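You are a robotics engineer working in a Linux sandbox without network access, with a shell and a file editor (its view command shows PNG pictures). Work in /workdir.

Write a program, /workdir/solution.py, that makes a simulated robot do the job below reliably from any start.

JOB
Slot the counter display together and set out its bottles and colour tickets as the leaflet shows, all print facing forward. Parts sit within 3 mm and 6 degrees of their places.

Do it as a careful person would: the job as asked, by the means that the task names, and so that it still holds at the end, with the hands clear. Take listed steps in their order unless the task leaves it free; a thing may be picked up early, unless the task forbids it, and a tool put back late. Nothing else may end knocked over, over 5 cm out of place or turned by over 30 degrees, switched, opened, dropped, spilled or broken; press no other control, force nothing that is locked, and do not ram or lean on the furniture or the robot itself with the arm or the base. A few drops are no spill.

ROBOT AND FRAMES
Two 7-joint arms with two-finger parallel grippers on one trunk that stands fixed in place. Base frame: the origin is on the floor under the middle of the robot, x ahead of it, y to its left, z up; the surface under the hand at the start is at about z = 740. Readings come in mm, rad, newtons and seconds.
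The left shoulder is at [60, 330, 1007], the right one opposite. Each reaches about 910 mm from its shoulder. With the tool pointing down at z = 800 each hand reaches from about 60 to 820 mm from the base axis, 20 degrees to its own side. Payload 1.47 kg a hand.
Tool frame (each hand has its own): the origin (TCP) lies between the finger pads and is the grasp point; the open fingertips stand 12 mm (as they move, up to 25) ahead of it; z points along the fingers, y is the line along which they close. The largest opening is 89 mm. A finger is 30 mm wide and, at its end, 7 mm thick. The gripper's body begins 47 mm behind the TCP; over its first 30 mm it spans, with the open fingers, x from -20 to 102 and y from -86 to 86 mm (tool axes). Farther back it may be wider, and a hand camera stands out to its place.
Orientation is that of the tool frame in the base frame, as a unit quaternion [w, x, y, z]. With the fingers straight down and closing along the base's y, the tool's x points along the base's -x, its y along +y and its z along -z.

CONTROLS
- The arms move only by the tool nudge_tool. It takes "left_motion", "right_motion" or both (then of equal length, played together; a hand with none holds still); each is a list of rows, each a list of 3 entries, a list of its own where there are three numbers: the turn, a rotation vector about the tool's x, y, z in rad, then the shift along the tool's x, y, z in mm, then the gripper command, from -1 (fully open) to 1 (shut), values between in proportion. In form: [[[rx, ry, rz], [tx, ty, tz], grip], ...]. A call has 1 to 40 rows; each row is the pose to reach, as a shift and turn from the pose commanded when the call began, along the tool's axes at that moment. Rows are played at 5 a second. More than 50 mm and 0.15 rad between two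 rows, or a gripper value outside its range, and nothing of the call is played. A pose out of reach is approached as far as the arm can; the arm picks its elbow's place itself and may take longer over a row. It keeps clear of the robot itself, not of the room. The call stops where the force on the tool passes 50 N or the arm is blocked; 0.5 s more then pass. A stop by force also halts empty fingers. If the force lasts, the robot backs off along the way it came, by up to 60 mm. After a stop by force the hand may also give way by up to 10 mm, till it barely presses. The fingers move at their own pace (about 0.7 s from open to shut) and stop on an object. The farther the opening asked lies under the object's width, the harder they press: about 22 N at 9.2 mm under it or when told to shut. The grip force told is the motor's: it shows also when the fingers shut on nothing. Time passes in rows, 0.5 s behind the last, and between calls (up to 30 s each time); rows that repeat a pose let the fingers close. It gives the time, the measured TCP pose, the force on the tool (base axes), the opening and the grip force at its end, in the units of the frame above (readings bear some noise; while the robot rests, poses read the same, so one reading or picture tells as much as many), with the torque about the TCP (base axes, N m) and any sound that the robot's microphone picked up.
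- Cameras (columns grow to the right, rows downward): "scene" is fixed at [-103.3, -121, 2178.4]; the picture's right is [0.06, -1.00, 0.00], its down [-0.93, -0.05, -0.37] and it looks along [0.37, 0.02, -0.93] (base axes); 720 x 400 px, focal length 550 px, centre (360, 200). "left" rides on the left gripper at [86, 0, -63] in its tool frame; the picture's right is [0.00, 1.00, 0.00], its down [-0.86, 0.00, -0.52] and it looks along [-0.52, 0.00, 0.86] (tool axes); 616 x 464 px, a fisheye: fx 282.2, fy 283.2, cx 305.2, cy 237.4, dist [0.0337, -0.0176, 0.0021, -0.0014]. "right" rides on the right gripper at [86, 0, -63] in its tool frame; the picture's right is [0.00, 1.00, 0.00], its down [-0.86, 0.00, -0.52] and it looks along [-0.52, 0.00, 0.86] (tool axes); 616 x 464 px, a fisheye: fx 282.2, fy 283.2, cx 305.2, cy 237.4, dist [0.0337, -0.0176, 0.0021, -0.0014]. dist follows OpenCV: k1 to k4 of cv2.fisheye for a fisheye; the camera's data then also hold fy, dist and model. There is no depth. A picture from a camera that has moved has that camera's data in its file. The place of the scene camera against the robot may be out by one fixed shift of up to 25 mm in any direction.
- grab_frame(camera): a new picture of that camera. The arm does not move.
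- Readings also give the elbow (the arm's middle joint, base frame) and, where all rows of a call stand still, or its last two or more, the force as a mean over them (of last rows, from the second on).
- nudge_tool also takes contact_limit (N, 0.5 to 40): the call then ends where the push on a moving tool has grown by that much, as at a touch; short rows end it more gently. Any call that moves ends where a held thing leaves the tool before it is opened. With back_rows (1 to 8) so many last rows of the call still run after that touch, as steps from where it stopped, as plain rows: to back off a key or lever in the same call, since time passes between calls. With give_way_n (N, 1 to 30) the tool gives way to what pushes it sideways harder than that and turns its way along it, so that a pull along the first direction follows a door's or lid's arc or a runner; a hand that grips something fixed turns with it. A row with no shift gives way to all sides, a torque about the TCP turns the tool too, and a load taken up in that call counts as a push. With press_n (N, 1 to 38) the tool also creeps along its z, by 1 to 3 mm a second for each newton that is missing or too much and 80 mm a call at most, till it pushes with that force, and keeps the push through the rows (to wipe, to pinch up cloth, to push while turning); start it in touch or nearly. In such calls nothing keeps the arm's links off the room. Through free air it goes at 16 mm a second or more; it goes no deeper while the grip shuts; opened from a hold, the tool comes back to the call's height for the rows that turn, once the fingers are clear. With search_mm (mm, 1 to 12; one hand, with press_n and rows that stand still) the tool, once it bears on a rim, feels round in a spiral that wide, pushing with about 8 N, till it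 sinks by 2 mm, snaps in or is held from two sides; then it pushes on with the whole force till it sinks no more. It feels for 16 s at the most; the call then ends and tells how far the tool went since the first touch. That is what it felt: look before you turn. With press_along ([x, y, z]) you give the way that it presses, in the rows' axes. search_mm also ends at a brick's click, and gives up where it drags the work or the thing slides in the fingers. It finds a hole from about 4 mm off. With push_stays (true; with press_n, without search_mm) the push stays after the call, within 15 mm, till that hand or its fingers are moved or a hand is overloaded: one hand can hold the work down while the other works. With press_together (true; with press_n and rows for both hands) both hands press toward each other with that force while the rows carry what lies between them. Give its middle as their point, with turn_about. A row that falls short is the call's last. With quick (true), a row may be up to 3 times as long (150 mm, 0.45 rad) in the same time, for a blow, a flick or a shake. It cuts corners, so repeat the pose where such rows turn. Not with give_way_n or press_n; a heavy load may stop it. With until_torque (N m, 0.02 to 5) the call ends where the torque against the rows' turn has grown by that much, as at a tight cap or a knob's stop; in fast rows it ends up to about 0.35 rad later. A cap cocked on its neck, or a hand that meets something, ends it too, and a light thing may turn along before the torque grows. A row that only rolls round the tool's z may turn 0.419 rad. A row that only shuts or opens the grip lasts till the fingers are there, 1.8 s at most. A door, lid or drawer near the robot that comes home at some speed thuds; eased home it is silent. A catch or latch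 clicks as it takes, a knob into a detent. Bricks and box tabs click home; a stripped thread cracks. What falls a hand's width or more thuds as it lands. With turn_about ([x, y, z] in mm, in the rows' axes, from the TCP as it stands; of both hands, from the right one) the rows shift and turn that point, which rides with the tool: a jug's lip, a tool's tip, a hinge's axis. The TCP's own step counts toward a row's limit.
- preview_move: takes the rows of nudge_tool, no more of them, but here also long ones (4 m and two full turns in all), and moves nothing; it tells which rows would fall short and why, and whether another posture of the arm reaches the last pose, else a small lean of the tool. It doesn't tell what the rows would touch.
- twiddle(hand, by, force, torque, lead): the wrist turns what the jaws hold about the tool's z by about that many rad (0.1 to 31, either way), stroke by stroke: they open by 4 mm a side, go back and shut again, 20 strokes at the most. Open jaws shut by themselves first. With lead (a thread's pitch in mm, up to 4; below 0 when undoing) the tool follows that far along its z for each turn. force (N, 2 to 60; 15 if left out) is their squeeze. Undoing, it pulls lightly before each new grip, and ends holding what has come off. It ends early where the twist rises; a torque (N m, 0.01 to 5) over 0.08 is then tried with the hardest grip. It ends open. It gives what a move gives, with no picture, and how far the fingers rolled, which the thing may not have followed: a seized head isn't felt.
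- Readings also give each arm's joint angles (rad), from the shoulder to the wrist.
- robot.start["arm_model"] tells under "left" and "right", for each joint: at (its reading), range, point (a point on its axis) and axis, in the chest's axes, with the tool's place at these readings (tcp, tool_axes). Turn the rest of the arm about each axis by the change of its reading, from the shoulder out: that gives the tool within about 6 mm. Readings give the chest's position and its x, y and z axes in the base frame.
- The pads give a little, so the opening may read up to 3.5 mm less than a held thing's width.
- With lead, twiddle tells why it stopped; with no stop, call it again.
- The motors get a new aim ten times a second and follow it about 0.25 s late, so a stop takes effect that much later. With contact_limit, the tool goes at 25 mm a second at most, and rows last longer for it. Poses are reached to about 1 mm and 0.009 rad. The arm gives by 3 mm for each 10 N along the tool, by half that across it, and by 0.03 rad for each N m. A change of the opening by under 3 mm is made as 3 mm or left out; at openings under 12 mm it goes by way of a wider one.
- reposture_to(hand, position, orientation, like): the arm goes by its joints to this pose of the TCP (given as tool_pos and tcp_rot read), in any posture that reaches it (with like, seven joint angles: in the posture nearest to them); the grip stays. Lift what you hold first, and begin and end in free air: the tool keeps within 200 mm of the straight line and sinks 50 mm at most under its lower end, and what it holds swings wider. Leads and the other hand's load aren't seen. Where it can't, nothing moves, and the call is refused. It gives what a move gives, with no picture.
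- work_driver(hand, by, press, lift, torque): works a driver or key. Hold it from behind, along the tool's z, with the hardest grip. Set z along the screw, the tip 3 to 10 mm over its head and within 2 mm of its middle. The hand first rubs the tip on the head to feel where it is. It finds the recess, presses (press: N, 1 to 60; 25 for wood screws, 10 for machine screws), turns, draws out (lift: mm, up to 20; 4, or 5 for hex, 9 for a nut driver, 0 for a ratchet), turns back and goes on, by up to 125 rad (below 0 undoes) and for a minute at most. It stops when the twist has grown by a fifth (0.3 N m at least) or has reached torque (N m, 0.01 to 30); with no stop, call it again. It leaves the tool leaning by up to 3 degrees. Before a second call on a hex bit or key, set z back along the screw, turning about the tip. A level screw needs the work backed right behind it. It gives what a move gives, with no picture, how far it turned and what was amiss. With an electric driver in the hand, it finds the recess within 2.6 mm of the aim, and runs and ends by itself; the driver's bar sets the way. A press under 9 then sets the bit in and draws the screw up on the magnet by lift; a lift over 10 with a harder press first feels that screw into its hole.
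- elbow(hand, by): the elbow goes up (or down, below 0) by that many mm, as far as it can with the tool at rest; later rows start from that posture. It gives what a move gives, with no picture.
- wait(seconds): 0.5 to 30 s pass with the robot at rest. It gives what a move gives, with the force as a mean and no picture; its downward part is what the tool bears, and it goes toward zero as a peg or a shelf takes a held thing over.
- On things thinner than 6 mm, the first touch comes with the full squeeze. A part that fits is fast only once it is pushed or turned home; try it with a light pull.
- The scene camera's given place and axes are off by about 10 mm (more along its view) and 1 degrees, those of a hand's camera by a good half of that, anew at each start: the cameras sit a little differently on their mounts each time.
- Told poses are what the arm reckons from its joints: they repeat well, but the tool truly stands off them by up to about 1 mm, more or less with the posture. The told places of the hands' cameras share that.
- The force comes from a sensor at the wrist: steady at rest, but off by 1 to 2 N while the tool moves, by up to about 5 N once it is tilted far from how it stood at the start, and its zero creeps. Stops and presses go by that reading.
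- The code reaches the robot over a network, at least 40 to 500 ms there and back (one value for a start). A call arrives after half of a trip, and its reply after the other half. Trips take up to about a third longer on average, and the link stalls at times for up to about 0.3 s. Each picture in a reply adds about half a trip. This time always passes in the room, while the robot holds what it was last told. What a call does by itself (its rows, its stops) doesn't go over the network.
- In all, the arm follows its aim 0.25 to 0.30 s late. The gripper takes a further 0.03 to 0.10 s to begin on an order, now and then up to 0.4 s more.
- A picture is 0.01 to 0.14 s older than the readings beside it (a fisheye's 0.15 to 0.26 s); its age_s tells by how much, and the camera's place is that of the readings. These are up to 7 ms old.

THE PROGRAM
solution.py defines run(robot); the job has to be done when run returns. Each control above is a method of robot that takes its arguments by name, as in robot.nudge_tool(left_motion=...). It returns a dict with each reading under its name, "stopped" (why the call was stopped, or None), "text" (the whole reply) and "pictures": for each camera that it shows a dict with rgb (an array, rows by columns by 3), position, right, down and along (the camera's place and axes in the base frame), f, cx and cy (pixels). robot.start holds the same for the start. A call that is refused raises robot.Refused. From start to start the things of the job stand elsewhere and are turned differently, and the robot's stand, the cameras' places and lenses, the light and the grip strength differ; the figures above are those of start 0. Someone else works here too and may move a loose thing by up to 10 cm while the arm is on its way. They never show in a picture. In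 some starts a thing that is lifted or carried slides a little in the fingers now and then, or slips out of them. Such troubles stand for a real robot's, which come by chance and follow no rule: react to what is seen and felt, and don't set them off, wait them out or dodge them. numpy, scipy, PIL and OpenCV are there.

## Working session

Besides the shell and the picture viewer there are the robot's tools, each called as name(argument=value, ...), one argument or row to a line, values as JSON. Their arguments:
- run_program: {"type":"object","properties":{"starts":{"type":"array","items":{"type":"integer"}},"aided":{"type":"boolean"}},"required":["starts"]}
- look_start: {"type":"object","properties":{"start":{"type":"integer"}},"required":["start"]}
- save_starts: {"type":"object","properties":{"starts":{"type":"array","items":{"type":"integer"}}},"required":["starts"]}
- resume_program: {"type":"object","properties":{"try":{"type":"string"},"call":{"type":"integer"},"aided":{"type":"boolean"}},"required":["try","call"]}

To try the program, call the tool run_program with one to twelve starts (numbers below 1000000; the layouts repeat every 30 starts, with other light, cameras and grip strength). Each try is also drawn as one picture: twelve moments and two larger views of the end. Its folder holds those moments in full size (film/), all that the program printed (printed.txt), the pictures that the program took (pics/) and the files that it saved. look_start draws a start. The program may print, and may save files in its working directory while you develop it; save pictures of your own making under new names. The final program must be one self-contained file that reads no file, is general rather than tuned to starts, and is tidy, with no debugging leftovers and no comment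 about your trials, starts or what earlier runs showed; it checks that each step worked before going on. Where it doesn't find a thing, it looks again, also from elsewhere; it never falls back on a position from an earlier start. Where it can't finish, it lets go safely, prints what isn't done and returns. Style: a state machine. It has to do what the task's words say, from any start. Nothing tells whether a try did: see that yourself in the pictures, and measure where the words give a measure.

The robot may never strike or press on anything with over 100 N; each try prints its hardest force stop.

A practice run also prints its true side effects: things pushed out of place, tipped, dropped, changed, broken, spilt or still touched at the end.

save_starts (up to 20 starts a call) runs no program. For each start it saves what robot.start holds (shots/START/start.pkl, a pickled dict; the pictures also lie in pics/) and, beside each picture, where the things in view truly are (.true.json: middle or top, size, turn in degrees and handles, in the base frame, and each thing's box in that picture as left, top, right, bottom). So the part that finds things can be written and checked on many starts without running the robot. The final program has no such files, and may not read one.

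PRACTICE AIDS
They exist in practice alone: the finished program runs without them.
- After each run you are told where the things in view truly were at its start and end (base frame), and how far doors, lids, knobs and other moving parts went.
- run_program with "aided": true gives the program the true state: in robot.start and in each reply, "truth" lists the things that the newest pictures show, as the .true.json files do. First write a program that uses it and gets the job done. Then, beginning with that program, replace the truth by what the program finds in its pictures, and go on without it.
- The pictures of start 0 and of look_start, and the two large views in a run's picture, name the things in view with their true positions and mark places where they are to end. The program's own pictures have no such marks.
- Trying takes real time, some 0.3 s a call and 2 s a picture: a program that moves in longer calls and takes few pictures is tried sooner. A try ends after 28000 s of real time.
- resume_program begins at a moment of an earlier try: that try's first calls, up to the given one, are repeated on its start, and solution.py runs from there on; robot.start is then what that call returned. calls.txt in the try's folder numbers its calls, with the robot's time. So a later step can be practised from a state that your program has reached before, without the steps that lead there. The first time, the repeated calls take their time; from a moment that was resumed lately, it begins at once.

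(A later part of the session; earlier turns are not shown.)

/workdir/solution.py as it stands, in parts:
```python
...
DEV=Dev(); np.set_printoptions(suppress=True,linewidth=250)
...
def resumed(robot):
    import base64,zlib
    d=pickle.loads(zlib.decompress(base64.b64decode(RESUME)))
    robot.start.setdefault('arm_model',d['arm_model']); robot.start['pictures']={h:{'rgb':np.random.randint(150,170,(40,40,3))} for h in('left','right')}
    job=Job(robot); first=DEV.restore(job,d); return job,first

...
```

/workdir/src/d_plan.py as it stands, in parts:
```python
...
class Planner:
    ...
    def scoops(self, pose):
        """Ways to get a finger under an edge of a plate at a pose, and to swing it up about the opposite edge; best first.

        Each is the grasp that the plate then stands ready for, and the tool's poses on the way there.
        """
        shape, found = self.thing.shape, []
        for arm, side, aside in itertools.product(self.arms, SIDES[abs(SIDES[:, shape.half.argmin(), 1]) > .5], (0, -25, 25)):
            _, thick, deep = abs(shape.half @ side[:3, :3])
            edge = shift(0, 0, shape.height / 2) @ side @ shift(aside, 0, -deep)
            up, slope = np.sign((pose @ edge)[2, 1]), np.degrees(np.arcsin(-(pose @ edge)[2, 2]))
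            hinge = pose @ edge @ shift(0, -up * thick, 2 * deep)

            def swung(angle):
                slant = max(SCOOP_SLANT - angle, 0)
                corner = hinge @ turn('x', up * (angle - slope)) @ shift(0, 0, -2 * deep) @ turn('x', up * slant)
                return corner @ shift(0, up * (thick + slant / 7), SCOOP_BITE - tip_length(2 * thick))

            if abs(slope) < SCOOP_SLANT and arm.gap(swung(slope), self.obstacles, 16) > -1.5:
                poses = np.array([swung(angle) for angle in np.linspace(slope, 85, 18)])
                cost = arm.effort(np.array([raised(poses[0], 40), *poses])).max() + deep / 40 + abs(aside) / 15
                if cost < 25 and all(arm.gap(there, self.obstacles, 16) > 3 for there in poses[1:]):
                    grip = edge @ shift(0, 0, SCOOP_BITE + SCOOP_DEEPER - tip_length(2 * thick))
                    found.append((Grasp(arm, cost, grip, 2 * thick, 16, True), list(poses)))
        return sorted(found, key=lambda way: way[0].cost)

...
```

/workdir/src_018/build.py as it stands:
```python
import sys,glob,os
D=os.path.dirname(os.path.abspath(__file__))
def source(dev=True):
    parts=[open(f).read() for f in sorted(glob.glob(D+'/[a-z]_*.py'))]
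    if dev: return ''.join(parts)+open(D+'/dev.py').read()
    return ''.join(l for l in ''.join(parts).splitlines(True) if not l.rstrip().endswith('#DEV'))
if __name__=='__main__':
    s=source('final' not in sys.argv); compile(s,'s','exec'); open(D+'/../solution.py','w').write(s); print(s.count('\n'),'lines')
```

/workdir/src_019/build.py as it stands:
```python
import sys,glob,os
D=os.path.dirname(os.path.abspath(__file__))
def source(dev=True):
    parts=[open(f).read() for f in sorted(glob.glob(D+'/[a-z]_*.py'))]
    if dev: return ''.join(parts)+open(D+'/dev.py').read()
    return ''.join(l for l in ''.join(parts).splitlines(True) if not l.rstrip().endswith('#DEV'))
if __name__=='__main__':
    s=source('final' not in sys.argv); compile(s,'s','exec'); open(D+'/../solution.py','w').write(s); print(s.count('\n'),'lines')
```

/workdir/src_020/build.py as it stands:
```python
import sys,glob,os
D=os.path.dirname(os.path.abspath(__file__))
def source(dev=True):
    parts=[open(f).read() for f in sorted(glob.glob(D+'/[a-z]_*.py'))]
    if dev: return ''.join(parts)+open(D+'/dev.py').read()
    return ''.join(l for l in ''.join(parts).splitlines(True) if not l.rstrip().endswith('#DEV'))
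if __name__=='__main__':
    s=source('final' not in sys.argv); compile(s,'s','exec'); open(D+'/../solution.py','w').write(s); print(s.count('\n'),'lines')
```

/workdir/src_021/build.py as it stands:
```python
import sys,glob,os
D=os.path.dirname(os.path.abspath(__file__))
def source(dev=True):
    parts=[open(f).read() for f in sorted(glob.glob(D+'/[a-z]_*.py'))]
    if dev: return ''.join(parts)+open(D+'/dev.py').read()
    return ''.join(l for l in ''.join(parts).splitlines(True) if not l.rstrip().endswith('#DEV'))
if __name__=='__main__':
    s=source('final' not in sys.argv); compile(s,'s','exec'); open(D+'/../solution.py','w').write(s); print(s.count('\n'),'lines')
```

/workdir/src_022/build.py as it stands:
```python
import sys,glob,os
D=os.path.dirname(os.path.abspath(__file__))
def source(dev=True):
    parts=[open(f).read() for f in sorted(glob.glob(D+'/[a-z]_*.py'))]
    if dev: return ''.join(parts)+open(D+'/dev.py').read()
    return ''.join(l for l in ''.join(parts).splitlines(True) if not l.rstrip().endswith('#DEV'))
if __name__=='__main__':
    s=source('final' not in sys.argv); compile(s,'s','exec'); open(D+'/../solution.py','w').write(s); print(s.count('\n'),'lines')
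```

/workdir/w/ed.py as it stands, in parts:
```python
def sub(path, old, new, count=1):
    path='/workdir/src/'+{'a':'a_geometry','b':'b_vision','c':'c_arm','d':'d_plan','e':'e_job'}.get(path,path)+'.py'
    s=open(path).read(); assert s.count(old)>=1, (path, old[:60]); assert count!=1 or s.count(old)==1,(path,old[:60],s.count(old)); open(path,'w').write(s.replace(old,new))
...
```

```bash
cd /workdir/w && cat t13.py t12.py st.py; cat ../src/resume.py; cat all.sh two.sh; ls ../runs | tail -50
```

```text
from st import *
J=at('021_122',467,'approach'); t=J.place.thing; R=S.inverse(J.room); P=J.planner(J.place); print(J.room[:3,3])
for arm in J.arms:
  def mk(arm):
    eff=arm.effort
    def e(poses):
        v=eff(poses); print(arm.name,(R@poses[1])[:3,3],poses[1][:3,2],poses[1][:3,0],v[::3],np.array(arm.posture(poses[[1,9,18]])).T.round().ravel()); return v
    arm.effort=e
  mk(arm)
print(len(P.scoops(t.pose)))
from st import *
import time
for run,call in (a.split(':') for a in sys.argv[1:]):
    J=at(run,int(call),'approach'); t=J.place.thing; t0=time.time(); R=S.inverse(J.room)
    print(t.name,(R@t.pose)[:3,3],t.astray,J.wanted.tries,J.wanted.put_off)
    P=J.planner(J.place)
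    if t.kind=='strip':
        for g,ps in P.scoops(t.pose)[:4]: print('scoop',round(g.cost,1),g.arm.name,g.grip[:3,3].round(),(R@ps[0])[:3,3],ps[0][:3,2],g.arm.gap(ps[0],P.obstacles,16))
    for arm,o,a,b in S.itertools.islice(P.drags(),2): print('drag',arm.name,o,(R@a)[:3,3],(R@b)[:3,3],a[:3,2])
    print(round(time.time()-t0),'s')
"""restore a job offline at a call of a run"""
from off import *
import resume,re,glob
np.set_printoptions(suppress=True,linewidth=220,precision=1)
def at(run,call,state=None):
    st=[s for s in resume.states(rd(run)) if s['calls']==call and (state is None or s['state']==state)][0]
    J,V,T,d=load(run,st['k']); S.DEV.restore(J,st)
    for arm in J.arms:
        L=[l for l in open(rd(run)+'/calls.log') if int(l.split()[0])<=call and l.split()[3]==arm.name][-1]
        a=re.findall(r'\[([^\]]*)\]',L); ang=np.array(eval(a[1])); tool=arm.chain(ang)[0]
        x,y,z,w=S.Rotation.from_matrix(tool[:3,:3]).as_quat()
        J.link.reading={**J.link.reading,arm.name+'_joint angles':ang,arm.name+'_tool_pos':eval(a[0]),arm.name+'_tcp_rot':[w,x,y,z]}
    return J
"""python src/resume.py RUNDIR [CALL [extra.py]] : list states, or write a solution that resumes at that call"""
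import sys,pickle,zlib,base64,os
sys.path.insert(0,os.path.dirname(__file__)); import build
def states(run):
    out=[]
    with open(run+'/states.pkl','rb') as f:
        while True:
            try: out.append(pickle.load(f))
            except EOFError: return out
if __name__=='__main__':
    S=states(sys.argv[1])
    if len(sys.argv)==2:
        print(' '.join(f"{d['calls']}:{d['state']}"+(f"[{d['place'] if isinstance(d['place'],int) else 'tmp'}]" if d['state']=='approach' else '') for d in S)); sys.exit()
    d=[d for d in S if d['calls']==int(sys.argv[2])][0]; print(d['state'])
    d['arm_model']=pickle.load(open('/workdir/shots/0/start.pkl','rb'))['arm_model']
    s=build.source(True)+f"RESUME={base64.b64encode(zlib.compress(pickle.dumps(d)))!r}\ndef run(robot):\n    job,first=resumed(robot); job.run(first)\n"
    if len(sys.argv)>3: s+=open(sys.argv[3]).read()
    open('/workdir/solution.py','w').write(s)
cd /workdir/w; export OMP_NUM_THREADS=1 OPENBLAS_NUM_THREADS=1
L="${@:-$(seq 0 29)}"
echo $L | tr ' ' '\n' | xargs -P2 -I{} sh -c 'timeout 500 python sim.py {} > /tmp/sim_{}.txt 2>&1'
for i in $L; do cat /tmp/sim_$i.txt | cut -c1-330; done
cd /workdir/w; export OMP_NUM_THREADS=1 OPENBLAS_NUM_THREADS=1; P=$1; shift
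echo "$@" | tr ' ' '\n' | xargs -P2 -I{} sh -c "timeout 140 python $P {} > '/tmp/two_{}.txt' 2>&1"
for i in "$@"; do cat /tmp/two_$i.txt | cut -c1-220 | tail -${T:-4}; done
018_start62
018_start64
018_start66
018_start67
018_start69
018_start70
018_start71
018_start72
018_start73
018_start74
018_start75
019_start62
019_start70
019_start73
020_start100
020_start101
020_start102
020_start103
020_start104
020_start105
020_start106
020_start107
020_start108
020_start109
020_start110
020_start111
021_start112
021_start113
021_start114
021_start115
021_start116
021_start117
021_start118
021_start119
021_start120
021_start121
021_start122
021_start123
022_start124
022_start125
022_start126
022_start127
022_start128
022_start129
022_start130
022_start131
022_start132
022_start133
022_start134
022_start135
```

```bash
cd /workdir && cat src/a_geometry.py
```

```text
"""Builds the counter display and sets out its bottles and tickets, in the leaflet's order.

The hand cameras are calibrated on the display's base. Every part is found by fitting its outline
to pictures, carried by one hand while the other watches, felt into its place and checked again.
Lengths are in mm, poses are 4 x 4 matrices, and a part's origin is the middle of its foot.
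"""
import functools
import itertools

import cv2
import numpy as np
from scipy.ndimage import distance_transform_edt
from scipy.spatial.transform import Rotation


# ---------------------------------------------------------------- poses and boxes

UP = np.array([0., 0, 1])


def frame(place=(0, 0, 0), axes=np.eye(3)):
    pose = np.eye(4)
    pose[:3, :3], pose[:3, 3] = axes, place
    return pose


def shift(x, y, z):
    return frame((x, y, z))


def turn(axis, degrees):
    a, b = {'x': (1, 2), 'y': (2, 0), 'z': (0, 1)}[axis]
    pose = np.eye(4)
    pose[a, a] = pose[b, b] = np.cos(np.radians(degrees))
    pose[b, a] = np.sin(np.radians(degrees))
    pose[a, b] = -pose[b, a]
    return pose


def inverse(pose):
    return np.linalg.inv(pose)


def carried(pose, points):
    return np.asarray(points, float) @ pose[:3, :3].T + pose[:3, 3]


def screw(step):
    """The pose for a shift and a rotation vector."""
    return frame(step[:3], Rotation.from_rotvec(step[3:]).as_matrix())


def unscrew(pose):
    return np.r_[pose[:3, 3], Rotation.from_matrix(pose[:3, :3]).as_rotvec()]


def apart(a, b):
    """Distance and angle (degrees) between two poses."""
    cosine = ((a[:3, :3] * b[:3, :3]).sum() - 1) / 2
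    return np.linalg.norm(a[:3, 3] - b[:3, 3]), np.degrees(np.arccos(np.clip(cosine, -1, 1)))


def raised(pose, height, way=UP):
    return frame(way * height) @ pose


def backed(pose, distance):
    return pose @ shift(0, 0, -distance)


def heading(pose):
    """Turn about the vertical in degrees, told by the pose's y axis."""
    return np.degrees(np.arctan2(-pose[0, 1], pose[1, 1]))


def wrapped(degrees):
    return (degrees + 180) % 360 - 180


def unit(vectors):
    return vectors / (np.linalg.norm(vectors, axis=-1, keepdims=True) + 1e-9)


def dot(a, b):
    return (a * b).sum(-1, keepdims=True)


def square_to(axis, vectors):
    """The direction of what is left of the vectors without their part along the axis."""
    return unit(vectors - axis * dot(vectors, axis))


def batches(items, size):
    return [items[k:k + size] for k in range(0, len(items), size)]


def ramp(value, zero, one):
    return np.clip((value - zero) / (one - zero), 0, 1)


SIDES = np.array([frame(axes=axes) for axes in Rotation.create_group('O').as_matrix().round()])


def blocks(*spans):
    """Boxes from (x0, x1, y0, y1, z0, z1); each is five rows: middle, three axes, half sizes."""
    spans = np.array(spans, float).reshape(-1, 3, 2)
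    boxes = np.zeros((len(spans), 5, 3))
    boxes[:, 0], boxes[:, 1:4], boxes[:, 4] = spans.mean(2), np.eye(3), abs(spans[..., 1] - spans[..., 0]) / 2
    return boxes


def bar(start, end, side, width, depth):
    """A box round a line, with its width toward side; it overhangs both ends by half its depth."""
    along = unit(end - start)
    side = square_to(along, side)
    half = np.linalg.norm(end - start) / 2 + depth / 2, width / 2, depth / 2
    return np.array([[(start + end) / 2, along, side, np.cross(along, side), half]])


def placed(pose, boxes):
    moved = boxes.copy()
    moved[:, :4] = boxes[:, :4] @ pose[:3, :3].T
    moved[:, 0] += pose[:3, 3]
    return moved


def grown(boxes, by):
    larger = boxes.copy()
    larger[:, 4] = np.maximum(boxes[:, 4] + by, .1)
    return larger


def joined(*groups):
    return np.concatenate([np.zeros((0, 5, 3)), *groups])


def extents(boxes):
    return (abs(boxes[:, 1:4]) * boxes[:, 4, :, None]).sum(1)


def inside(points, boxes):
    if len(points) > 2000:
        return np.concatenate([inside(some, boxes) for some in batches(points, 2000)])
    return (abs((points - boxes[:, :1]) @ boxes[:, 1:4].transpose(0, 2, 1)) <= boxes[:, 4:]).all(2).any(0)


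def clearance(these, those, enough=30.):
    """A lower bound of the gap between two sets of boxes, by separating axes."""
    rough = abs(these[:, None, 0] - those[:, 0]) - extents(these)[:, None] - extents(those)
    i, j = np.nonzero(rough.max(2) < enough)
    if not len(i):
        return enough
    a, b = these[i], those[j]
    axes = np.concatenate([a[:, 1:4], b[:, 1:4], unit(np.cross(a[:, 1:4, None], b[:, None, 1:4])).reshape(-1, 9, 3)], 1)
    gap = abs(axes @ (a[:, 0] - b[:, 0])[..., None])
    for box in (a, b):
        gap -= abs(axes @ box[:, 1:4].transpose(0, 2, 1)) @ box[:, 4, :, None]
    return min(enough, float(gap.max(1).min()))


def hidden(eye, points, boxes):
    """Which of the points have a box between them and the eye."""
    covered = np.zeros(len(points), bool)
    offset, rays = boxes[:, 0] - eye, points - eye
    distance, radius = np.linalg.norm(offset, axis=1), np.linalg.norm(boxes[:, 4], axis=1)
    cone = np.where(distance > radius, np.sqrt(np.maximum(distance ** 2 - radius ** 2, 0)), -np.inf)
    i, j = np.nonzero(unit(rays) @ offset.T >= cone)
    origin = np.einsum('bik,bk->bi', boxes[:, 1:4], -offset)[j]
    ray = np.einsum('nik,nk->ni', boxes[j, 1:4], rays[i]) + 1e-9
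    near, far = (-np.sign(ray) * boxes[j, 4] - origin) / ray, (np.sign(ray) * boxes[j, 4] - origin) / ray
    covered[i[np.maximum(near.max(1), 0) < np.minimum(far.min(1), 1)]] = True
    return covered


# ---------------------------------------------------------------- the kit

class Shape:
    """Boxes that stand for a part's body, and wires that give its outline from any side.

    A wire is a point of an edge, its direction, the normals of the faces beside it, the radius it
    is rounded with, and the part's colour there.
    """

    def __init__(self, boxes, wires, slack=.3):
        self.boxes, self.core = boxes, grown(boxes, -slack)
        self.points, self.along, self.one, self.other, self.radius, self.colours = map(np.array, zip(*wires))
        self.height = (boxes[:, 0, 2] + extents(boxes)[:, 2]).max()
        self.middle = np.average(boxes[:, 0], axis=0, weights=boxes[:, 4].prod(1))
        self.weight = 8e-5 * boxes[:, 4].prod(1).sum()
        self.half = (abs(boxes[:, 0] - (0, 0, self.height / 2)) + extents(boxes)).max(0)

    def outline(self, eye, some=slice(None)):
        """Outline points, outward normals, and which of them count for an eye in the part's frame."""
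        one, other = self.one[some], self.other[some]
        normal = unit(np.cross(self.along[some], self.points[some] - eye[..., None, :]))
        normal *= np.where((normal * (one + other)).sum(-1) < 0, -1, 1)[..., None]
        counts = ((normal * one).sum(-1) >= -.01) & ((normal * other).sum(-1) >= -.01)
        return self.points[some] + normal * self.radius[some, None], normal, counts


def spread(half, pitch):
    count = max(1, round(2 * half / pitch))
    return (np.arange(count) + .5) / count * 2 * half - half


def box_wires(boxes, colour, pitch, margin=0.):
    wires, axes = [], np.eye(3)
    for box, k, s, t in itertools.product(boxes, range(3), (-1, 1), (-1, 1)):
        one, other = s * axes[k - 1], t * axes[k - 2]
        if box[4, k] > margin + 1:
            points = box[0] + (one + other) * box[4] + spread(box[4, k] - margin, pitch)[:, None] * axes[k]
            buried = inside(points + .2 * (one - other), boxes) | inside(points + .2 * (other - one), boxes)
            wires += [(point, axes[k], one, other, 0, colour) for point in points[~buried]]
    return wires


def slot_wires(middle, half, colour):
    wires, axes = [], np.eye(3)
    for k, s in itertools.product(range(2), (-1, 1)):
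        out = s * axes[k]
        wires += [(middle - out * half[k] + t * axes[1 - k], axes[1 - k], out, out, 0, colour)
                  for t in spread(half[1 - k] - .5, 6)]
    return wires


def compass(count):
    """Level directions all round, each with the one square to it."""
    return [turn('z', 360 * k / count)[:3, :2].T for k in range(count)]


def ring_wires(radius, height, rounding, up, colour):
    return [(out * (radius - rounding) + [0, 0, height - up * rounding], along, out, (0, 0, up), rounding, colour)
            for out, along in compass(28)]


SIDE, COLUMNS = 112., (78., 26., -26., -78.)
PANEL_X, TICKET_X, MARK_X, TICKET_DEPTH = 9., -84., -90.5, 12.
MAT_Z, TABLE_Z = -18., -26.
CAP_RADIUS, CAP_HEIGHT, POCKET_DEPTH = 13.2, 18.5, 8.
POCKET_RADIUS = {'cream': 17., 'gold': 19.5}
ORDER = ('amber', 'blue', 'white', 'black')


def base_shape(columns=COLUMNS):
    boxes = blocks((-95, 95, -132, 132, MAT_Z, 0))
    wires = [w for w in box_wires(boxes, 'white', 8) if w[0][2] == 0]
    for y in (SIDE, -SIDE):
        wires += slot_wires(np.array([PANEL_X, y, 0]), (45.4, 3.4), 'white')
    for y in columns:
        wires += slot_wires(np.array([TICKET_X, y, 0]), (2, 17.5), 'white')
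    return Shape(boxes, wires)


def panel_shape():
    steps = [(-80, 46), (-72.4, 30), (-67.6, 46), (-44.5, 64), (-30.5, 46), (-22.9, 30), (-18.1, 46), (-8, 82),
             (15.5, 100), (29.5, 82), (37.1, 66), (41.9, 82), (53, 142), (64.1, 113), (68.9, 142), (80, 0)]
    boxes = blocks((-45, 45, -3, 3, 0, 12), *[(a, b, -3, 3, 12, top) for (a, top), (b, _) in zip(steps, steps[1:])])
    return Shape(boxes, box_wires(boxes, 'teal', 6))


def strip_shape(height, colour):
    ends = [(-2, 2, s * a, s * b, foot, height) for s in (-1, 1) for a, b, foot in ((108.5, 115.5, 16), (115.5, 124, 0))]
    boxes = blocks((-2, 2, -108.5, 108.5, 0, height), *ends)
    return Shape(boxes, box_wires(boxes, colour, 6))


def tier_shape(colour):
    boxes = blocks((-25, 25, -124, 124, 0, 12))
    slots = [w for y in (SIDE, -SIDE) for z in (0, 12) for w in slot_wires(np.array([0, y, z]), (7.4, 3.4), colour)]
    pockets = [((0, y, 12) - out * POCKET_RADIUS[colour], along, out, out, 0, colour)
               for y in COLUMNS for out, along in compass(14)]
    return Shape(boxes, box_wires(boxes, colour, 8) + slots + pockets)


def bottle_shape(radius, height, colour):
    cap, neck, none = 'black' if colour == 'black' else 'white', height - CAP_HEIGHT, np.zeros(3)
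    wires = (ring_wires(radius, 0, 4, -1, colour) + ring_wires(radius, neck - 2, 7, 1, colour)
             + ring_wires(CAP_RADIUS, neck, .5, -1, cap) + ring_wires(CAP_RADIUS, height, 1, 1, cap))
    for s in (-1, 1):
        wires += [((0, 0, z), (0, 0, s), none, none, radius, colour) for z in np.arange(6, neck - 9, 5)]
        wires += [((0, 0, z), (0, 0, s), none, none, CAP_RADIUS, cap) for z in np.arange(neck + 2, height - 1, 3)]
    slabs = blocks(*[(-.92 * r, .92 * r, -.53 * r, .53 * r, foot, top)
                     for r, foot, top in ((radius, 0, neck - 4), (CAP_RADIUS, neck - 4, height))])
    return Shape(joined(*[placed(turn('z', angle), slabs) for angle in (0, 60, 120)]), wires, slack=2.5)


def ticket_shape(colour):
    boxes = blocks((-1.5, 1.5, -17, 17, 0, 32))
    return Shape(boxes, box_wires(boxes, colour, 2.5, margin=2.5))


# The work place, from the base's top as it is first found: where the holders are, and what must not be touched.
PANEL_HOLDERS = [shift(19.5, y, MAT_Z) for y in (-170, -216)]
STRIP_HOLDERS = [shift(x, 290, MAT_Z) for x in (-18.4, 19.6, 57.6, 95.6)]
TICKET_HOLDERS = [shift(-160.4, y, MAT_Z) for y in (96, 32, -32, -96)]
DISPLAY = blocks((-95, 95, -132, 132, 0, 250))
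MAT = blocks((-224, 123, -440, 432, TABLE_Z, MAT_Z))
TABLE = blocks((-247, 450, -678, 680, TABLE_Z - 30, TABLE_Z))
WALL = blocks((-1200, 700, -900, -692, -700, 900))
LEAFLET = placed(shift(145, -390, TABLE_Z) @ turn('y', 30), blocks((-5, 90, -275, 275, 0, 310)))
CLOTH = blocks((110, 400, 380, 680, TABLE_Z, 60))
HOLDERS = joined(
    *[placed(at, blocks((x - 8, x + 8, s * 3.5, s * 9.5, 0, 10))) for at in PANEL_HOLDERS for x in (-32, 32) for s in (-1, 1)],
    *[placed(at, blocks((s * 2.5, s * 8.5, y - 8, y + 8, 0, 10))) for at in STRIP_HOLDERS for y in (-80, 80) for s in (-1, 1)],
    *[placed(at, blocks((s * 2, s * 8, -13, 13, 0, 10))) for at in TICKET_HOLDERS for s in (-1, 1)])


class Thing:
    """A part: its pose (None while it is not found), and where it stands in the job.

    A part is vouched for when it has been missed, and then found again in the same place.
    It is astray from when it is found as it fell until it has been set down again.
    Its mirages are the places where it seemed to be, but the fingers shut on nothing.
    lettering is the height, half length and half size of the line printed on its front.
    """

    def __init__(self, name, kind, shape, colour, diameter=0., lettering=None):
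        self.name, self.kind, self.shape, self.colour, self.diameter = name, kind, shape, colour, diameter
        self.lettering, self.pose, self.last_pose, self.mirages = lettering, None, None, []
        self.done, self.given_up, self.vouched, self.astray = False, False, False, False

    def lose(self):
        self.pose, self.last_pose, self.done, self.astray = None, self.pose, False, False

    def last_place(self):
        return carried(self.last_pose, self.shape.middle)

    def lies(self):
        return self.pose[2, 2] < .7

    def boxes(self):
        return placed(self.pose, self.shape.boxes)

    def middle(self):
        return carried(self.pose, self.shape.middle)

    def turned(self, *turns):
        """Its pose after each of the turns about its own centre."""
        centre = shift(0, 0, self.shape.height / 2)
        return [self.pose @ centre @ rotation @ inverse(centre) for rotation in turns]
```

```bash
cd /workdir && python src/build.py && cd w && python t13.py 2>&1 | cut -c1-250
```

```text
2486 lines
[682.4  -4.6 766.2]
left [ 36.5 443.8  15.2] [ 0.  -0.8 -0.6] [-1.   0.  -0.1] [inf inf 4.7 3.3 2.3 inf inf] [650.  45.  97. 328. 628.  46.  94. 331. 620.   5.  83.   8.]
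left [ 11.6 444.4  13.8] [ 0.  -0.8 -0.6] [-1.   0.  -0.1] [2.6 2.2 1.7 1.8 1.8 inf inf] [630.  45.  88. 320. 607.  46.  91. 327. 597.   5.  78.   8.]
left [125.  308.   19.7] [-0.8  0.  -0.6] [-0. -1.  0.] [inf inf inf inf inf inf  0.] [888.   1. 127.  91. 850.   1. 132.  91. 568.   0.  75.  91.]
left [124.5 283.   19.8] [-0.8  0.  -0.6] [-0. -1.  0.] [inf inf inf inf inf inf  0.] [889.   2. 127.  92. 851.   2. 132.  93. 569.   1.  75.  93.]
right [ 36.5 443.8  15.2] [ 0.  -0.8 -0.6] [-1.   0.  -0.1] [inf inf inf inf inf inf inf] [1103.   30.  117.  305. 1060.   33.  124.  310.  808.    6.   98.  318.]
right [ 11.6 444.4  13.8] [ 0.  -0.8 -0.6] [-1.   0.  -0.1] [inf inf inf inf inf inf inf] [1090.   29.  118.  304. 1046.   32.  124.  309.  791.    6.   98.  317.]
right [125.  308.   19.7] [-0.8  0.  -0.6] [-0. -1.  0.] [inf inf inf inf inf inf inf] [1071.   29.  118.   52. 1038.   30.  120.   48.  829.    4.   93.   43.]
right [124.5 283.   19.8] [-0.8  0.  -0.6] [-0. -1.  0.] [inf inf inf inf inf inf inf] [1057.   28.  118.   53. 1024.   29.  121.   49.  811.    3.   94.   44.]
0
```

```bash
cd /workdir/w && python - <<'E'
from ed import *
sub('d',"np.linspace(slope, 85, 18)","np.linspace(slope, 55, 12)")
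sub('d',"(0, -25, 25)):\n            _, thick","(0, -25, 25, -50, 50)):\n            _, thick")
E
cd .. && python src/build.py && cd w && python t12.py 021_122:467 && cd .. && python src/resume.py runs/021_start122 | tr ' ' '\n' | tail -40 | tr '\n' ' '; cat src/dev.py; cat w/h_live.py w/h2.py w/mk.sh
```

```text
2486 lines
header sign [-45.2 311.4  -5.5] True 2 0
scoop 7.6 left [  0. 120.  55.] [ 11.6 444.4  13.8] [ 0.  -0.8 -0.6] 4.542685730161395
scoop 7.9 left [  0. 120.  30.] [-13.4 444.9  12.4] [ 0.  -0.8 -0.6] 4.025302811537642
scoop 8.0 left [  0. 120.  30.] [-13.4 444.9  12.4] [ 0.  -0.8 -0.6] 4.025302811537642
16 s
524:approach[6] 529:take 534:carry 538:align 546:insert 553:release 556:withdraw 559:inspect 562:choose 562:choose 562:approach[5] 562:make_way 562:choose 562:search 583:choose 583:approach[5] 583:make_way 583:choose 583:search 603:choose 603:choose 603:approach[7] 606:take 611:carry 613:align 622:insert 629:release 632:withdraw 635:inspect 638:choose 638:approach[8] 643:take 648:carry 651:align 657:insert 664:release 665:withdraw 668:inspect 671:choose 671:stop 

import pickle, time
class Dev:
    def __init__(s):
        s.f=None; s.n=0; s.clock=0; s.calls=0; s.truth=[]; s.k=0; s.t0=time.time(); s.job=None; s.save=True; s.snaps={}
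    def note(s,*a):
        if s.f is None: s.f=open('log.txt','w'); s.c=open('calls.log','w')
        print(f'{s.clock:4.0f} #{s.calls}',*[str(x).replace('np.float64','') for x in a],file=s.f,flush=True)
    def call(s,control,args,r):
        s.calls+=1; s.clock=r.get('clock',s.clock)
        if s.f is None: s.note('begin')
        if r.get('truth') is not None and control=='grab_frame': s.truth=r['truth'] if not isinstance(r['truth'],dict) else r['truth'].get('things',[])
        if control=='grab_frame':
            s.n+=1; s.last_pic=r['pictures'][args['camera']]
            return
        h=args.get('hand') or ('left' if 'left_motion' in args else 'right')
        if control!='wait': print(s.calls,s.clock,control,h,len(args.get(h+'_motion',[])),args.get('contact_limit'),r[h+'_tool_pos'],r[h+'_joint angles'],r[h+'_elbow'],'F',r[h+'_wrist_force'],r[h+'_ft_torque'],r[h+'_opening'],r['stopped'],file=s.c,flush=True)
        if r['stopped'] and 'as much as was asked' not in r['stopped']: s.note('STOP',r['stopped'][:100])
        for line in r['text'].split('\n'):
            if 'sound' in line or 'thud' in line or 'click' in line: s.note('SOUND',line)
    def state(s,job,state):
        s.job=job
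        if s.save and job.room is not None: s.snapshot(job,state)
        if state.__name__ in('approach','search','recover','back_off','survey','review','stop','put_back','present','receive','make_way','scoop','drag','set_down'): s.note('==',state.__name__,job.place.thing.name if job.place else '','real',round(time.time()-s.t0))
    def snapshot(s,job,state):
        p,g=job.place,job.grasp
        d=dict(state=state.__name__,n=s.n,k=s.k,calls=s.calls,things={t.name:{k:v for k,v in vars(t).items() if k!='shape'} for t in [job.base,*job.things]},tries=[q.tries for q in job.places],put_off=[(q.put_off,q.revived) for q in job.places],wanted=job.wanted and job.places.index(job.wanted),
               arms=[dict({k:v for k,v in vars(a).items() if k not in('link','camera','load','model','chest','shoulder')},load=a.load and a.load.name,camera=vars(a.camera)) for a in job.arms],
               place=None if p is None else job.places.index(p) if p in job.places else dict(vars(p),thing=p.thing.name,takers=()),
               grasp=g and dict(vars(g),arm=g.arm.name),job={k:v for k,v in vars(job).items() if isinstance(v,(int,float,bool,np.ndarray))})
        s.snaps[s.calls]=d
        with open('states.pkl','ab') as f: pickle.dump(d,f)
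    def restore(s,job,d):
        by={t.name:t for t in [job.base,*job.things]}
        for n,v in d['things'].items(): vars(by[n]).update({k:x for k,x in v.items() if k!='last_place'})
        for q,n in zip(job.places,d['tries']): q.tries=n
        for q,n in zip(job.places,d.get('put_off',())): q.put_off,q.revived=n
        job.wanted=job.places[d['wanted']] if d.get('wanted') is not None else job.places[d['place']] if isinstance(d['place'],int) else None
        for a,v in zip(job.arms,d['arms']):
            v=dict(v); vars(a.camera).update(v.pop('camera')); v.pop('rest',0); v['load']=by.get(v['load']); vars(a).update(v)
        p=d['place']
        if isinstance(p,int): job.place=job.places[p]
        elif p: job.place=Place(by[p['thing']],p['seat'],p['stages']); vars(job.place).update(dict(p,thing=by[p['thing']]))
        if d['grasp']: job.grasp=Grasp.__new__(Grasp); vars(job.grasp).update(dict(d['grasp'],arm=getattr(job,d['grasp']['arm'])))
        vars(job).update(d['job']); job.room=d['job'].get('room',job.base.pose); s.calls=d['calls']; return getattr(job,d['state'])
    def views(s,views):
        for k,v in enumerate(views): v.index=s.n-len(views)+k+1
    def true(s,thing):
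        key={'panel':'panel','bottle':thing.name.split()[0]+' dummy','tier':thing.colour,'ticket':'ticket'}.get(thing.kind) or thing.name.split()[-1 if 'rail' in thing.name else 0]
        c=carried(thing.pose,(0,0,thing.shape.height/2)); T=[t for t in s.truth if key in t['name']]
        if not T: return ''
        t=min(T,key=lambda t:np.linalg.norm(c-t['centre'])); return f"err {(c-t['centre']).round(1)} tilt {t['tilt']}"
    def where(s,job,thing):
        if thing.pose is None: return 'None'
        k=inverse(job.base.pose)@thing.pose
        return f"{k[:3,3].round(1)} r{np.degrees(unscrew(k)[3:]).round(1)} {s.true(thing)}"
    def found(s,job,thing,shares): s.note('found',thing.name,[float(x) for x in shares],s.where(job,thing))
    def dump(s,job,tag,views,things,extra=None):
        if not s.save: return
        s.k+=1
        d=dict(views=[dict(index=v.index,told=v.told,mount=v.camera.mount,balance=v.camera.balance,error=v.error,robot=v.robot_boxes,hand='left' if v.camera is job.left.camera else 'right') for v in views],
               poses={t.name:t.pose for t in [job.base,*job.things]},things=[t.name for t in things],extra=extra,reading={k:v for k,v in job.link.reading.items() if k not in('pictures','truth','text')})
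        pickle.dump(d,open(f'f{s.k:03d}_{tag}.pkl','wb'))
    def calibrated(s,job,share,close,wide):
        s.note('cal',round(share,2),len(close),len(wide),job.base.pose[:3,3].round(2),(unscrew(job.base.pose)[3:]*1e3).round(1),*[(unscrew(a.camera.mount)*[1,1,1,1e3,1e3,1e3]).round(1) for a in job.arms],'view err',np.array([unscrew(v.error)*[1,1,1,1e3,1e3,1e3] for v in close+wide]).std(0).round(2))
        s.dump(job,'survey',close+wide,[job.base]+[t for t in job.things if t.pose is not None])
    def fitted(s,job,tag,views,things,share,before):
        t=things[0]; s.dump(job,tag,views,things,before)
        d=unscrew(inverse(before)@t.pose)
        s.note(f'f{s.k}',tag,len(views),round(share,2),'moved',d[:3].round(1),np.degrees(d[3:]).round(1),s.where(job,t) if tag!='held' else s.true(t),*[f'{o.name[0]}:{np.degrees(unscrew(o.pose)[3]):.1f}' for o in things[1:] if o.kind=='panel'])
    def plan(s,job,g,goal,grasps):
        t=job.place.thing; s.note('plan',t.name,grasps.index(g),round(g.cost,1),g.arm.name,g.grip[:3,3].round(),round(heading(g.taking(t))),g.spin is not None and round(heading(g.giving(goal))),g.width,'odd'*bool(g.odd),'lean',round(apart(attitude(heading(g.grip)),g.grip)[1]),g.tilt)
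    def relays(s,best):
        for c,ch in best[:1]: s.note('relay',[round(c,1) for c,_ in best],*[f"{g.arm.name[0]}({g.cost:.1f}) w{g.width:.0f} {g.grip[:3,3].round()} z{g.grip[:3,2].round(1)};" for g in ch])
        if not best: s.note('NOTE no relay')
    def review(s,job,views):
        s.dump(job,'review',views,[t for t in job.things if t.pose is not None]); out=[]
        for t in job.things:
            if t.pose is not None:
                p=t.pose; h,c=fit(views,{t:LOOSE/2},job.solids,(4,2.5,2))[t]; out.append(f"{t.name}:{h/max(c,1):.2f}/{c}/{job.place_of(t).misfit(job.base)[0]:.1f}"); t.pose=p
        s.note(f'review f{s.k}',*out)
    def lowered(s,job,height,offset,met):
        arm=job.grasp.arm; d=unscrew(inverse(job.target)@job.place.thing.pose)
        if met or height<0: s.note('  low',round(height,1),offset.round(1),'MET' if met else '',job.stand().round(1),(d[3:]*1e3).round())
    def finish(s,job):
        s.note('END',[t.name for t in job.things if not t.done],'troubles',job.troubles,'pics',s.n,'real',round(time.time()-s.t0),'MB',__import__('resource').getrusage(0).ru_maxrss//1024)
DEV=Dev(); np.set_printoptions(suppress=True,linewidth=250)
RESUME=None
def resumed(robot):
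    import base64,zlib
    d=pickle.loads(zlib.decompress(base64.b64decode(RESUME)))
    robot.start.setdefault('arm_model',d['arm_model']); robot.start['pictures']={h:{'rgb':np.random.randint(150,170,(40,40,3))} for h in('left','right')}
    job=Job(robot); first=DEV.restore(job,d); return job,first

# ---- practice harness: lets a carried part fall, to practise the recovery
def harness(job, wanted, rng):
    carry=job.carry
    def dropping():
        arm,place=job.grasp.arm,job.place
        if job.grasp.spin is None or place.thing.astray or not place.final or place.thing.name in SEEN: return carry()
        SEEN.append(place.thing.name)
        if not wanted(job): return carry()
        target=place.goal(job.base)@turn('z',job.grasp.spin); arm.sag=SAG
        hover=perch(arm,target@arm.grip,place.depth+18+SAG,job.obstacles(),None,9)
        legs=hover is not None and arm.route(hover,job.surroundings(arm),arm.read('opening'))
        if not legs:
            job.go_home(job.other(arm))
            legs=hover is not None and arm.route(hover,job.surroundings(arm),arm.read('opening'))
        if not legs: return carry()
        poses=[p for l in legs for p in l]; k=min(len(poses)-1,int(rng.integers(2,8)) if rng.random()<.6 else int(rng.uniform(.3,1)*len(poses))); j=max(0,k-4)
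        if j: arm.follow([poses[:j]],job.surroundings(arm))
        here=arm.pose; rows=[unscrew(inverse(here)@p) for p in (poses+[poses[-1]]*3)[j:k+2]]
        DEV.note('NOTE harness drop',place.thing.name,k,len(poses),carried(inverse(job.room)@poses[k]@inverse(arm.grip),(0,0,0)).round())
        job.link.call('nudge_tool',**{arm.name+'_motion':[[r[3:].tolist(),r[:3].tolist(),float(1-2*(arm.width+16)/89) if j+n>=k else 1.] for n,r in enumerate(rows)]})
        arm.asked_axes=arm.pose[:3,:3]; place.thing.pose=arm.pose@inverse(arm.grip); arm.set_fingers(0)
        raise Trouble('harness: nothing fell')
    dropping.__name__='carry'; job.carry=dropping
SEEN=[]
def run(robot):
    job=Job(robot); rng=np.random.default_rng(int(abs(sum(robot.start['left_tool_pos']))*10))
    setup(job,rng)
    job.run(job.raise_arms)
def setup(job,rng):
    early=rng.random()<.55
    odds={'panel':.35,'strip':.6,'tier':.6} if early else {'bottle':.4,'ticket':.65}
    DEV.note('NOTE profile','early' if early else 'late')
    harness(job,lambda j:rng.random()<odds.get(j.place.thing.kind,0)*(.3 if j.place.thing is j.header else 1),rng)
    choose=job.choose
    def limited():
        if early and all(t.done or t.given_up and job.place_of(t).revived for t in job.things[:8]) or DEV.clock>4200: return job.stop
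        return choose()
    limited.__name__='choose'; job.choose=limited; job.review=job.stop
cd /workdir; python src/build.py; cat w/h_live.py w/$1 >> solution.py; python -m py_compile solution.py && echo built
```

```bash
cd /workdir && python src/resume.py runs/021_start122 467 && cat >> solution.py <<'E'
def run(robot):
    job,first=resumed(robot)
    choose=job.choose
    def limited():
        if job.header.done or job.header.given_up or DEV.calls>467+230: return job.stop
        return choose()
    limited.__name__='choose'; job.choose=limited
    job.run(first)
E
```

```text
choose
```

resume_program(
  try="runs/021_start122",
  call=467,
  aided=true,
)

```text
start 122: the program ran to its end; ended at 1264 s after 142 calls; force stops 0; side effects: none; picture: runs/023_start122/film.png
truly, at the start (base frame, mm): stepped side panel middle [702.0, -175.0, 819.0], turned -90.0 degrees; stepped side panel middle [702.0, -221.0, 819.0], turned -90.0 degrees; tall header sign middle [775.0, 285.0, 828.0], turned -90.0 degrees; low front sign middle [740.0, 285.0, 770.0], turned -90.0 degrees; cross rail middle [702.0, 285.0, 764.0], turned -90.0 degrees; cross rail middle [664.0, 285.0, 764.0], turned -90.0 degrees; cream display tier middle [598.0, 285.0, 754.0], turned -90.0 degrees; small dummy bottle middle [574.0, -181.0, 800.0], turned -90.0 degrees; small dummy bottle middle [508.0, -181.0, 800.0], turned -90.0 degrees; small dummy bottle middle [615.0, -263.0, 800.0], turned -69.0 degrees; small dummy bottle middle [570.0, -415.0, 800.0], turned -113.0 degrees; gold display tier middle [502.0, 365.0, 754.0], turned -97.0 degrees; tall dummy bottle middle [528.0, -272.0, 812.0], turned -68.0 degrees; tall dummy bottle middle [707.0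, -298.0, 812.0], turned 57.0 degrees; tall dummy bottle middle [471.0, -53.0, 812.0], turned 135.0 degrees; tall dummy bottle middle [767.0, -415.0, 812.0], turned -156.0 degrees
truly, at the end (base frame, mm): stepped side panel middle [691.0, 107.0, 825.0], turned -90.0 degrees; stepped side panel middle [692.0, -117.0, 825.0], turned -90.0 degrees; tall header sign middle [759.0, -5.0, 930.0], turned -90.0 degrees; low front sign middle [622.0, -5.0, 790.0], turned -90.0 degrees; cross rail middle [731.0, -5.0, 820.0], turned -90.0 degrees; cross rail middle [671.0, -5.0, 784.0], turned -90.0 degrees; cream display tier middle [654.0, -6.0, 806.0], turned -90.0 degrees; small dummy bottle middle [574.0, -181.0, 800.0], turned -90.0 degrees; small dummy bottle middle [508.0, -181.0, 800.0], turned -90.0 degrees; small dummy bottle middle [615.0, -263.0, 800.0], turned -69.0 degrees; small dummy bottle middle [570.0, -415.0, 800.0], turned -113.0 degrees; gold display tier middle [502.0, 365.0, 754.0], turned -97.0 degrees; tall dummy bottle middle [528.0, -272.0, 812.0], turned -68.0 degrees; tall dummy bottle middle [707.0, -298.0, 812.0], turned 57.0 degrees; tall dummy bottle middle [471.0, -53.0, 812.0], turned 135.0 degrees; tall dummy bottle middle [767.0, -415.0, 812.0], turned -156.0 degrees
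not done: cream tier, gold tier, tall amber bottle, tall blue bottle, tall white bottle, tall black bottle, small amber bottle, small blue bottle, small white bottle, small black bottle, amber ticket, blue ticket, white ticket, black ticket
```

```bash
cd /workdir; cut -c1-230 runs/023_start122/log.txt
```

```text
   0 #467 == approach header sign real 1239
   0 #467 NOTE no relay
   0 #467 == scoop header sign real 1241
 915 #470 floor -4.682476795702518
 920 #472 closed 13.7 [-0.3, 0.5, 1.2]
 934 #474 stood -14.837944970112176 4.0
 942 #478 == present header sign real 1315
 942 #478 relay [(24.2), (24.2), (24.5), (24.6), (24.6), (25.0)] l(0.0) w4 [  0. 120.  55.] z[ 0. -1.  0.]; r(0.6) w4 [ -0. -20. 133.] z[ 0.   0.3 -0.9]; l(16.2) w4 [  0.  96. 127.] z[-0.  -1.  -0.3];
1006 #496 f1 held 3 0.86 moved [0.5 9.6 3.5] [ 3.5 -0.   0.2] err [-0.6  0.3 -0.9] tilt 34 l:1.1 r:-0.3
1006 #496 print header sign [27, None]
1006 #496 == receive header sign real 1448
1006 #496 relay [(21.8), (22.1), (22.3), (22.4), (22.4), (22.4)] l(0.0) w4 [  0. 113.  45.] z[-0.  -1.   0.1]; r(0.3) w4 [ -0. -17. 132.] z[ 0.   0.2 -1. ]; l(16.2) w4 [  0.  96. 127.] z[-0.  -1.  -0.3];
1056 #506 received False ((0.16110439296976237), (0.28462993960175637)) 4.0 4 [-1.0, 0.4, 0.3]
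1068 #510 == present header sign real 1574
1068 #510 relay [(17.2), (17.6), (18.3)] r(0.0) w4 [ -0. -32. 132.] z[ 0.   0.2 -1. ]; l(16.2) w4 [  0.  96. 127.] z[-0.  -1.  -0.3];
1085 #519 f2 held 3 0.87 moved [ 0.3 -1.3 -1.3] [-0.2 -0.1 -0.1] err [ 0.  -0.1 -0.2] tilt 34 l:0.4 r:-0.2
1085 #519 print header sign [30, None]
1085 #519 == receive header sign real 1604
1085 #519 relay [(17.1), (17.5), (18.3)] r(0.0) w4 [  0. -32. 133.] z[-0.   0.2 -1. ]; l(16.1) w4 [  0.  96. 127.] z[-0.  -1.  -0.3];
1116 #530 received False ((0.9327588136528819), (0.27419592421209904)) 4.0 4 [-0.5, -0.2, 0.7]
1146 #543 f3 held 2 0.91 moved [-0.1  1.4 -0.3] [ 0.  -0.   0.2] err [-1.1  0.5  0.9] tilt 0 l:0.3 r:-0.1
1146 #543 print header sign [25, None]
1164 #552   low -2.5 [0. 0. 0.] MET [ 0.2 -0.2  1.2] [-4. -6.  3.]
1165 #554 f4 held 1 0.86 moved [ 0.2  0.1 -0.5] [0.2 0.  0.1] err [-0.6  0.1  0.3] tilt 0 l:0.1 r:-0.2
1174 #561 f5 inspect 2 0.87 moved [ 0.2 -0.   0.5] [ 0.2 -0.3  0.3] [75.8 -0.3 84.1] r[ 0.2 -0.3  0.3] err [-0.8 -0.   0.1] tilt 0 l:0.2 r:-0.3
1174 #561 misfit 0.51 0.33
1174 #561 == approach cream tier real 1773
1183 #566 plan cream tier 0 1.9 left [16. 26. 30.] -90 -90 17.0  lean 0 0
1200 #573 f6 hover 1 0.92 moved [0.3 0.  0.2] [-0.1  0.   0. ] [-84.5 289.7 -18.2] r[-0.1 -0.1  0. ] err [-0.1  0.2 -0.2] tilt 0
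1208 #577 closed 16.3 17.0 [-0.1, -0.3, 1.0]
1227 #589 f7 held 3 0.88 moved [-0.9  0.3  0.2] [-0.   0.3 -0.4] err [ 0.1  0.8 -0.7] tilt 0 l:0.0 r:0.2
1241 #596   low -2.5 [0. 0. 0.] MET [-0.  -0.4 -0.5] [-4. -4. -2.]
1242 #598 f8 held 1 0.88 moved [-0.2  0.4 -0.2] [ 0.2 -0.1 -0. ] err [-0.1  1.  -0.5] tilt 0 l:0.3 r:-0.0
1251 #605 f9 inspect 2 0.93 moved [-0.5 -0.4 -0.5] [ 0.  -0.1  0.1] [-28.9  -0.8  33.4] r[ 0.  -0.1  0. ] err [-0.4  0.7 -0.3] tilt 0 l:0.0 r:-0.0
1251 #605 misfit 1.02 0.08
1251 #605 == stop cream tier real 1885
1264 #609 END ['cream tier', 'gold tier', 'tall amber bottle', 'tall blue bottle', 'tall white bottle', 'tall black bottle', 'small amber bottle', 'small blue bottle', 'small white bottle', 'small black bottle', 'amber ticket', 'b
```

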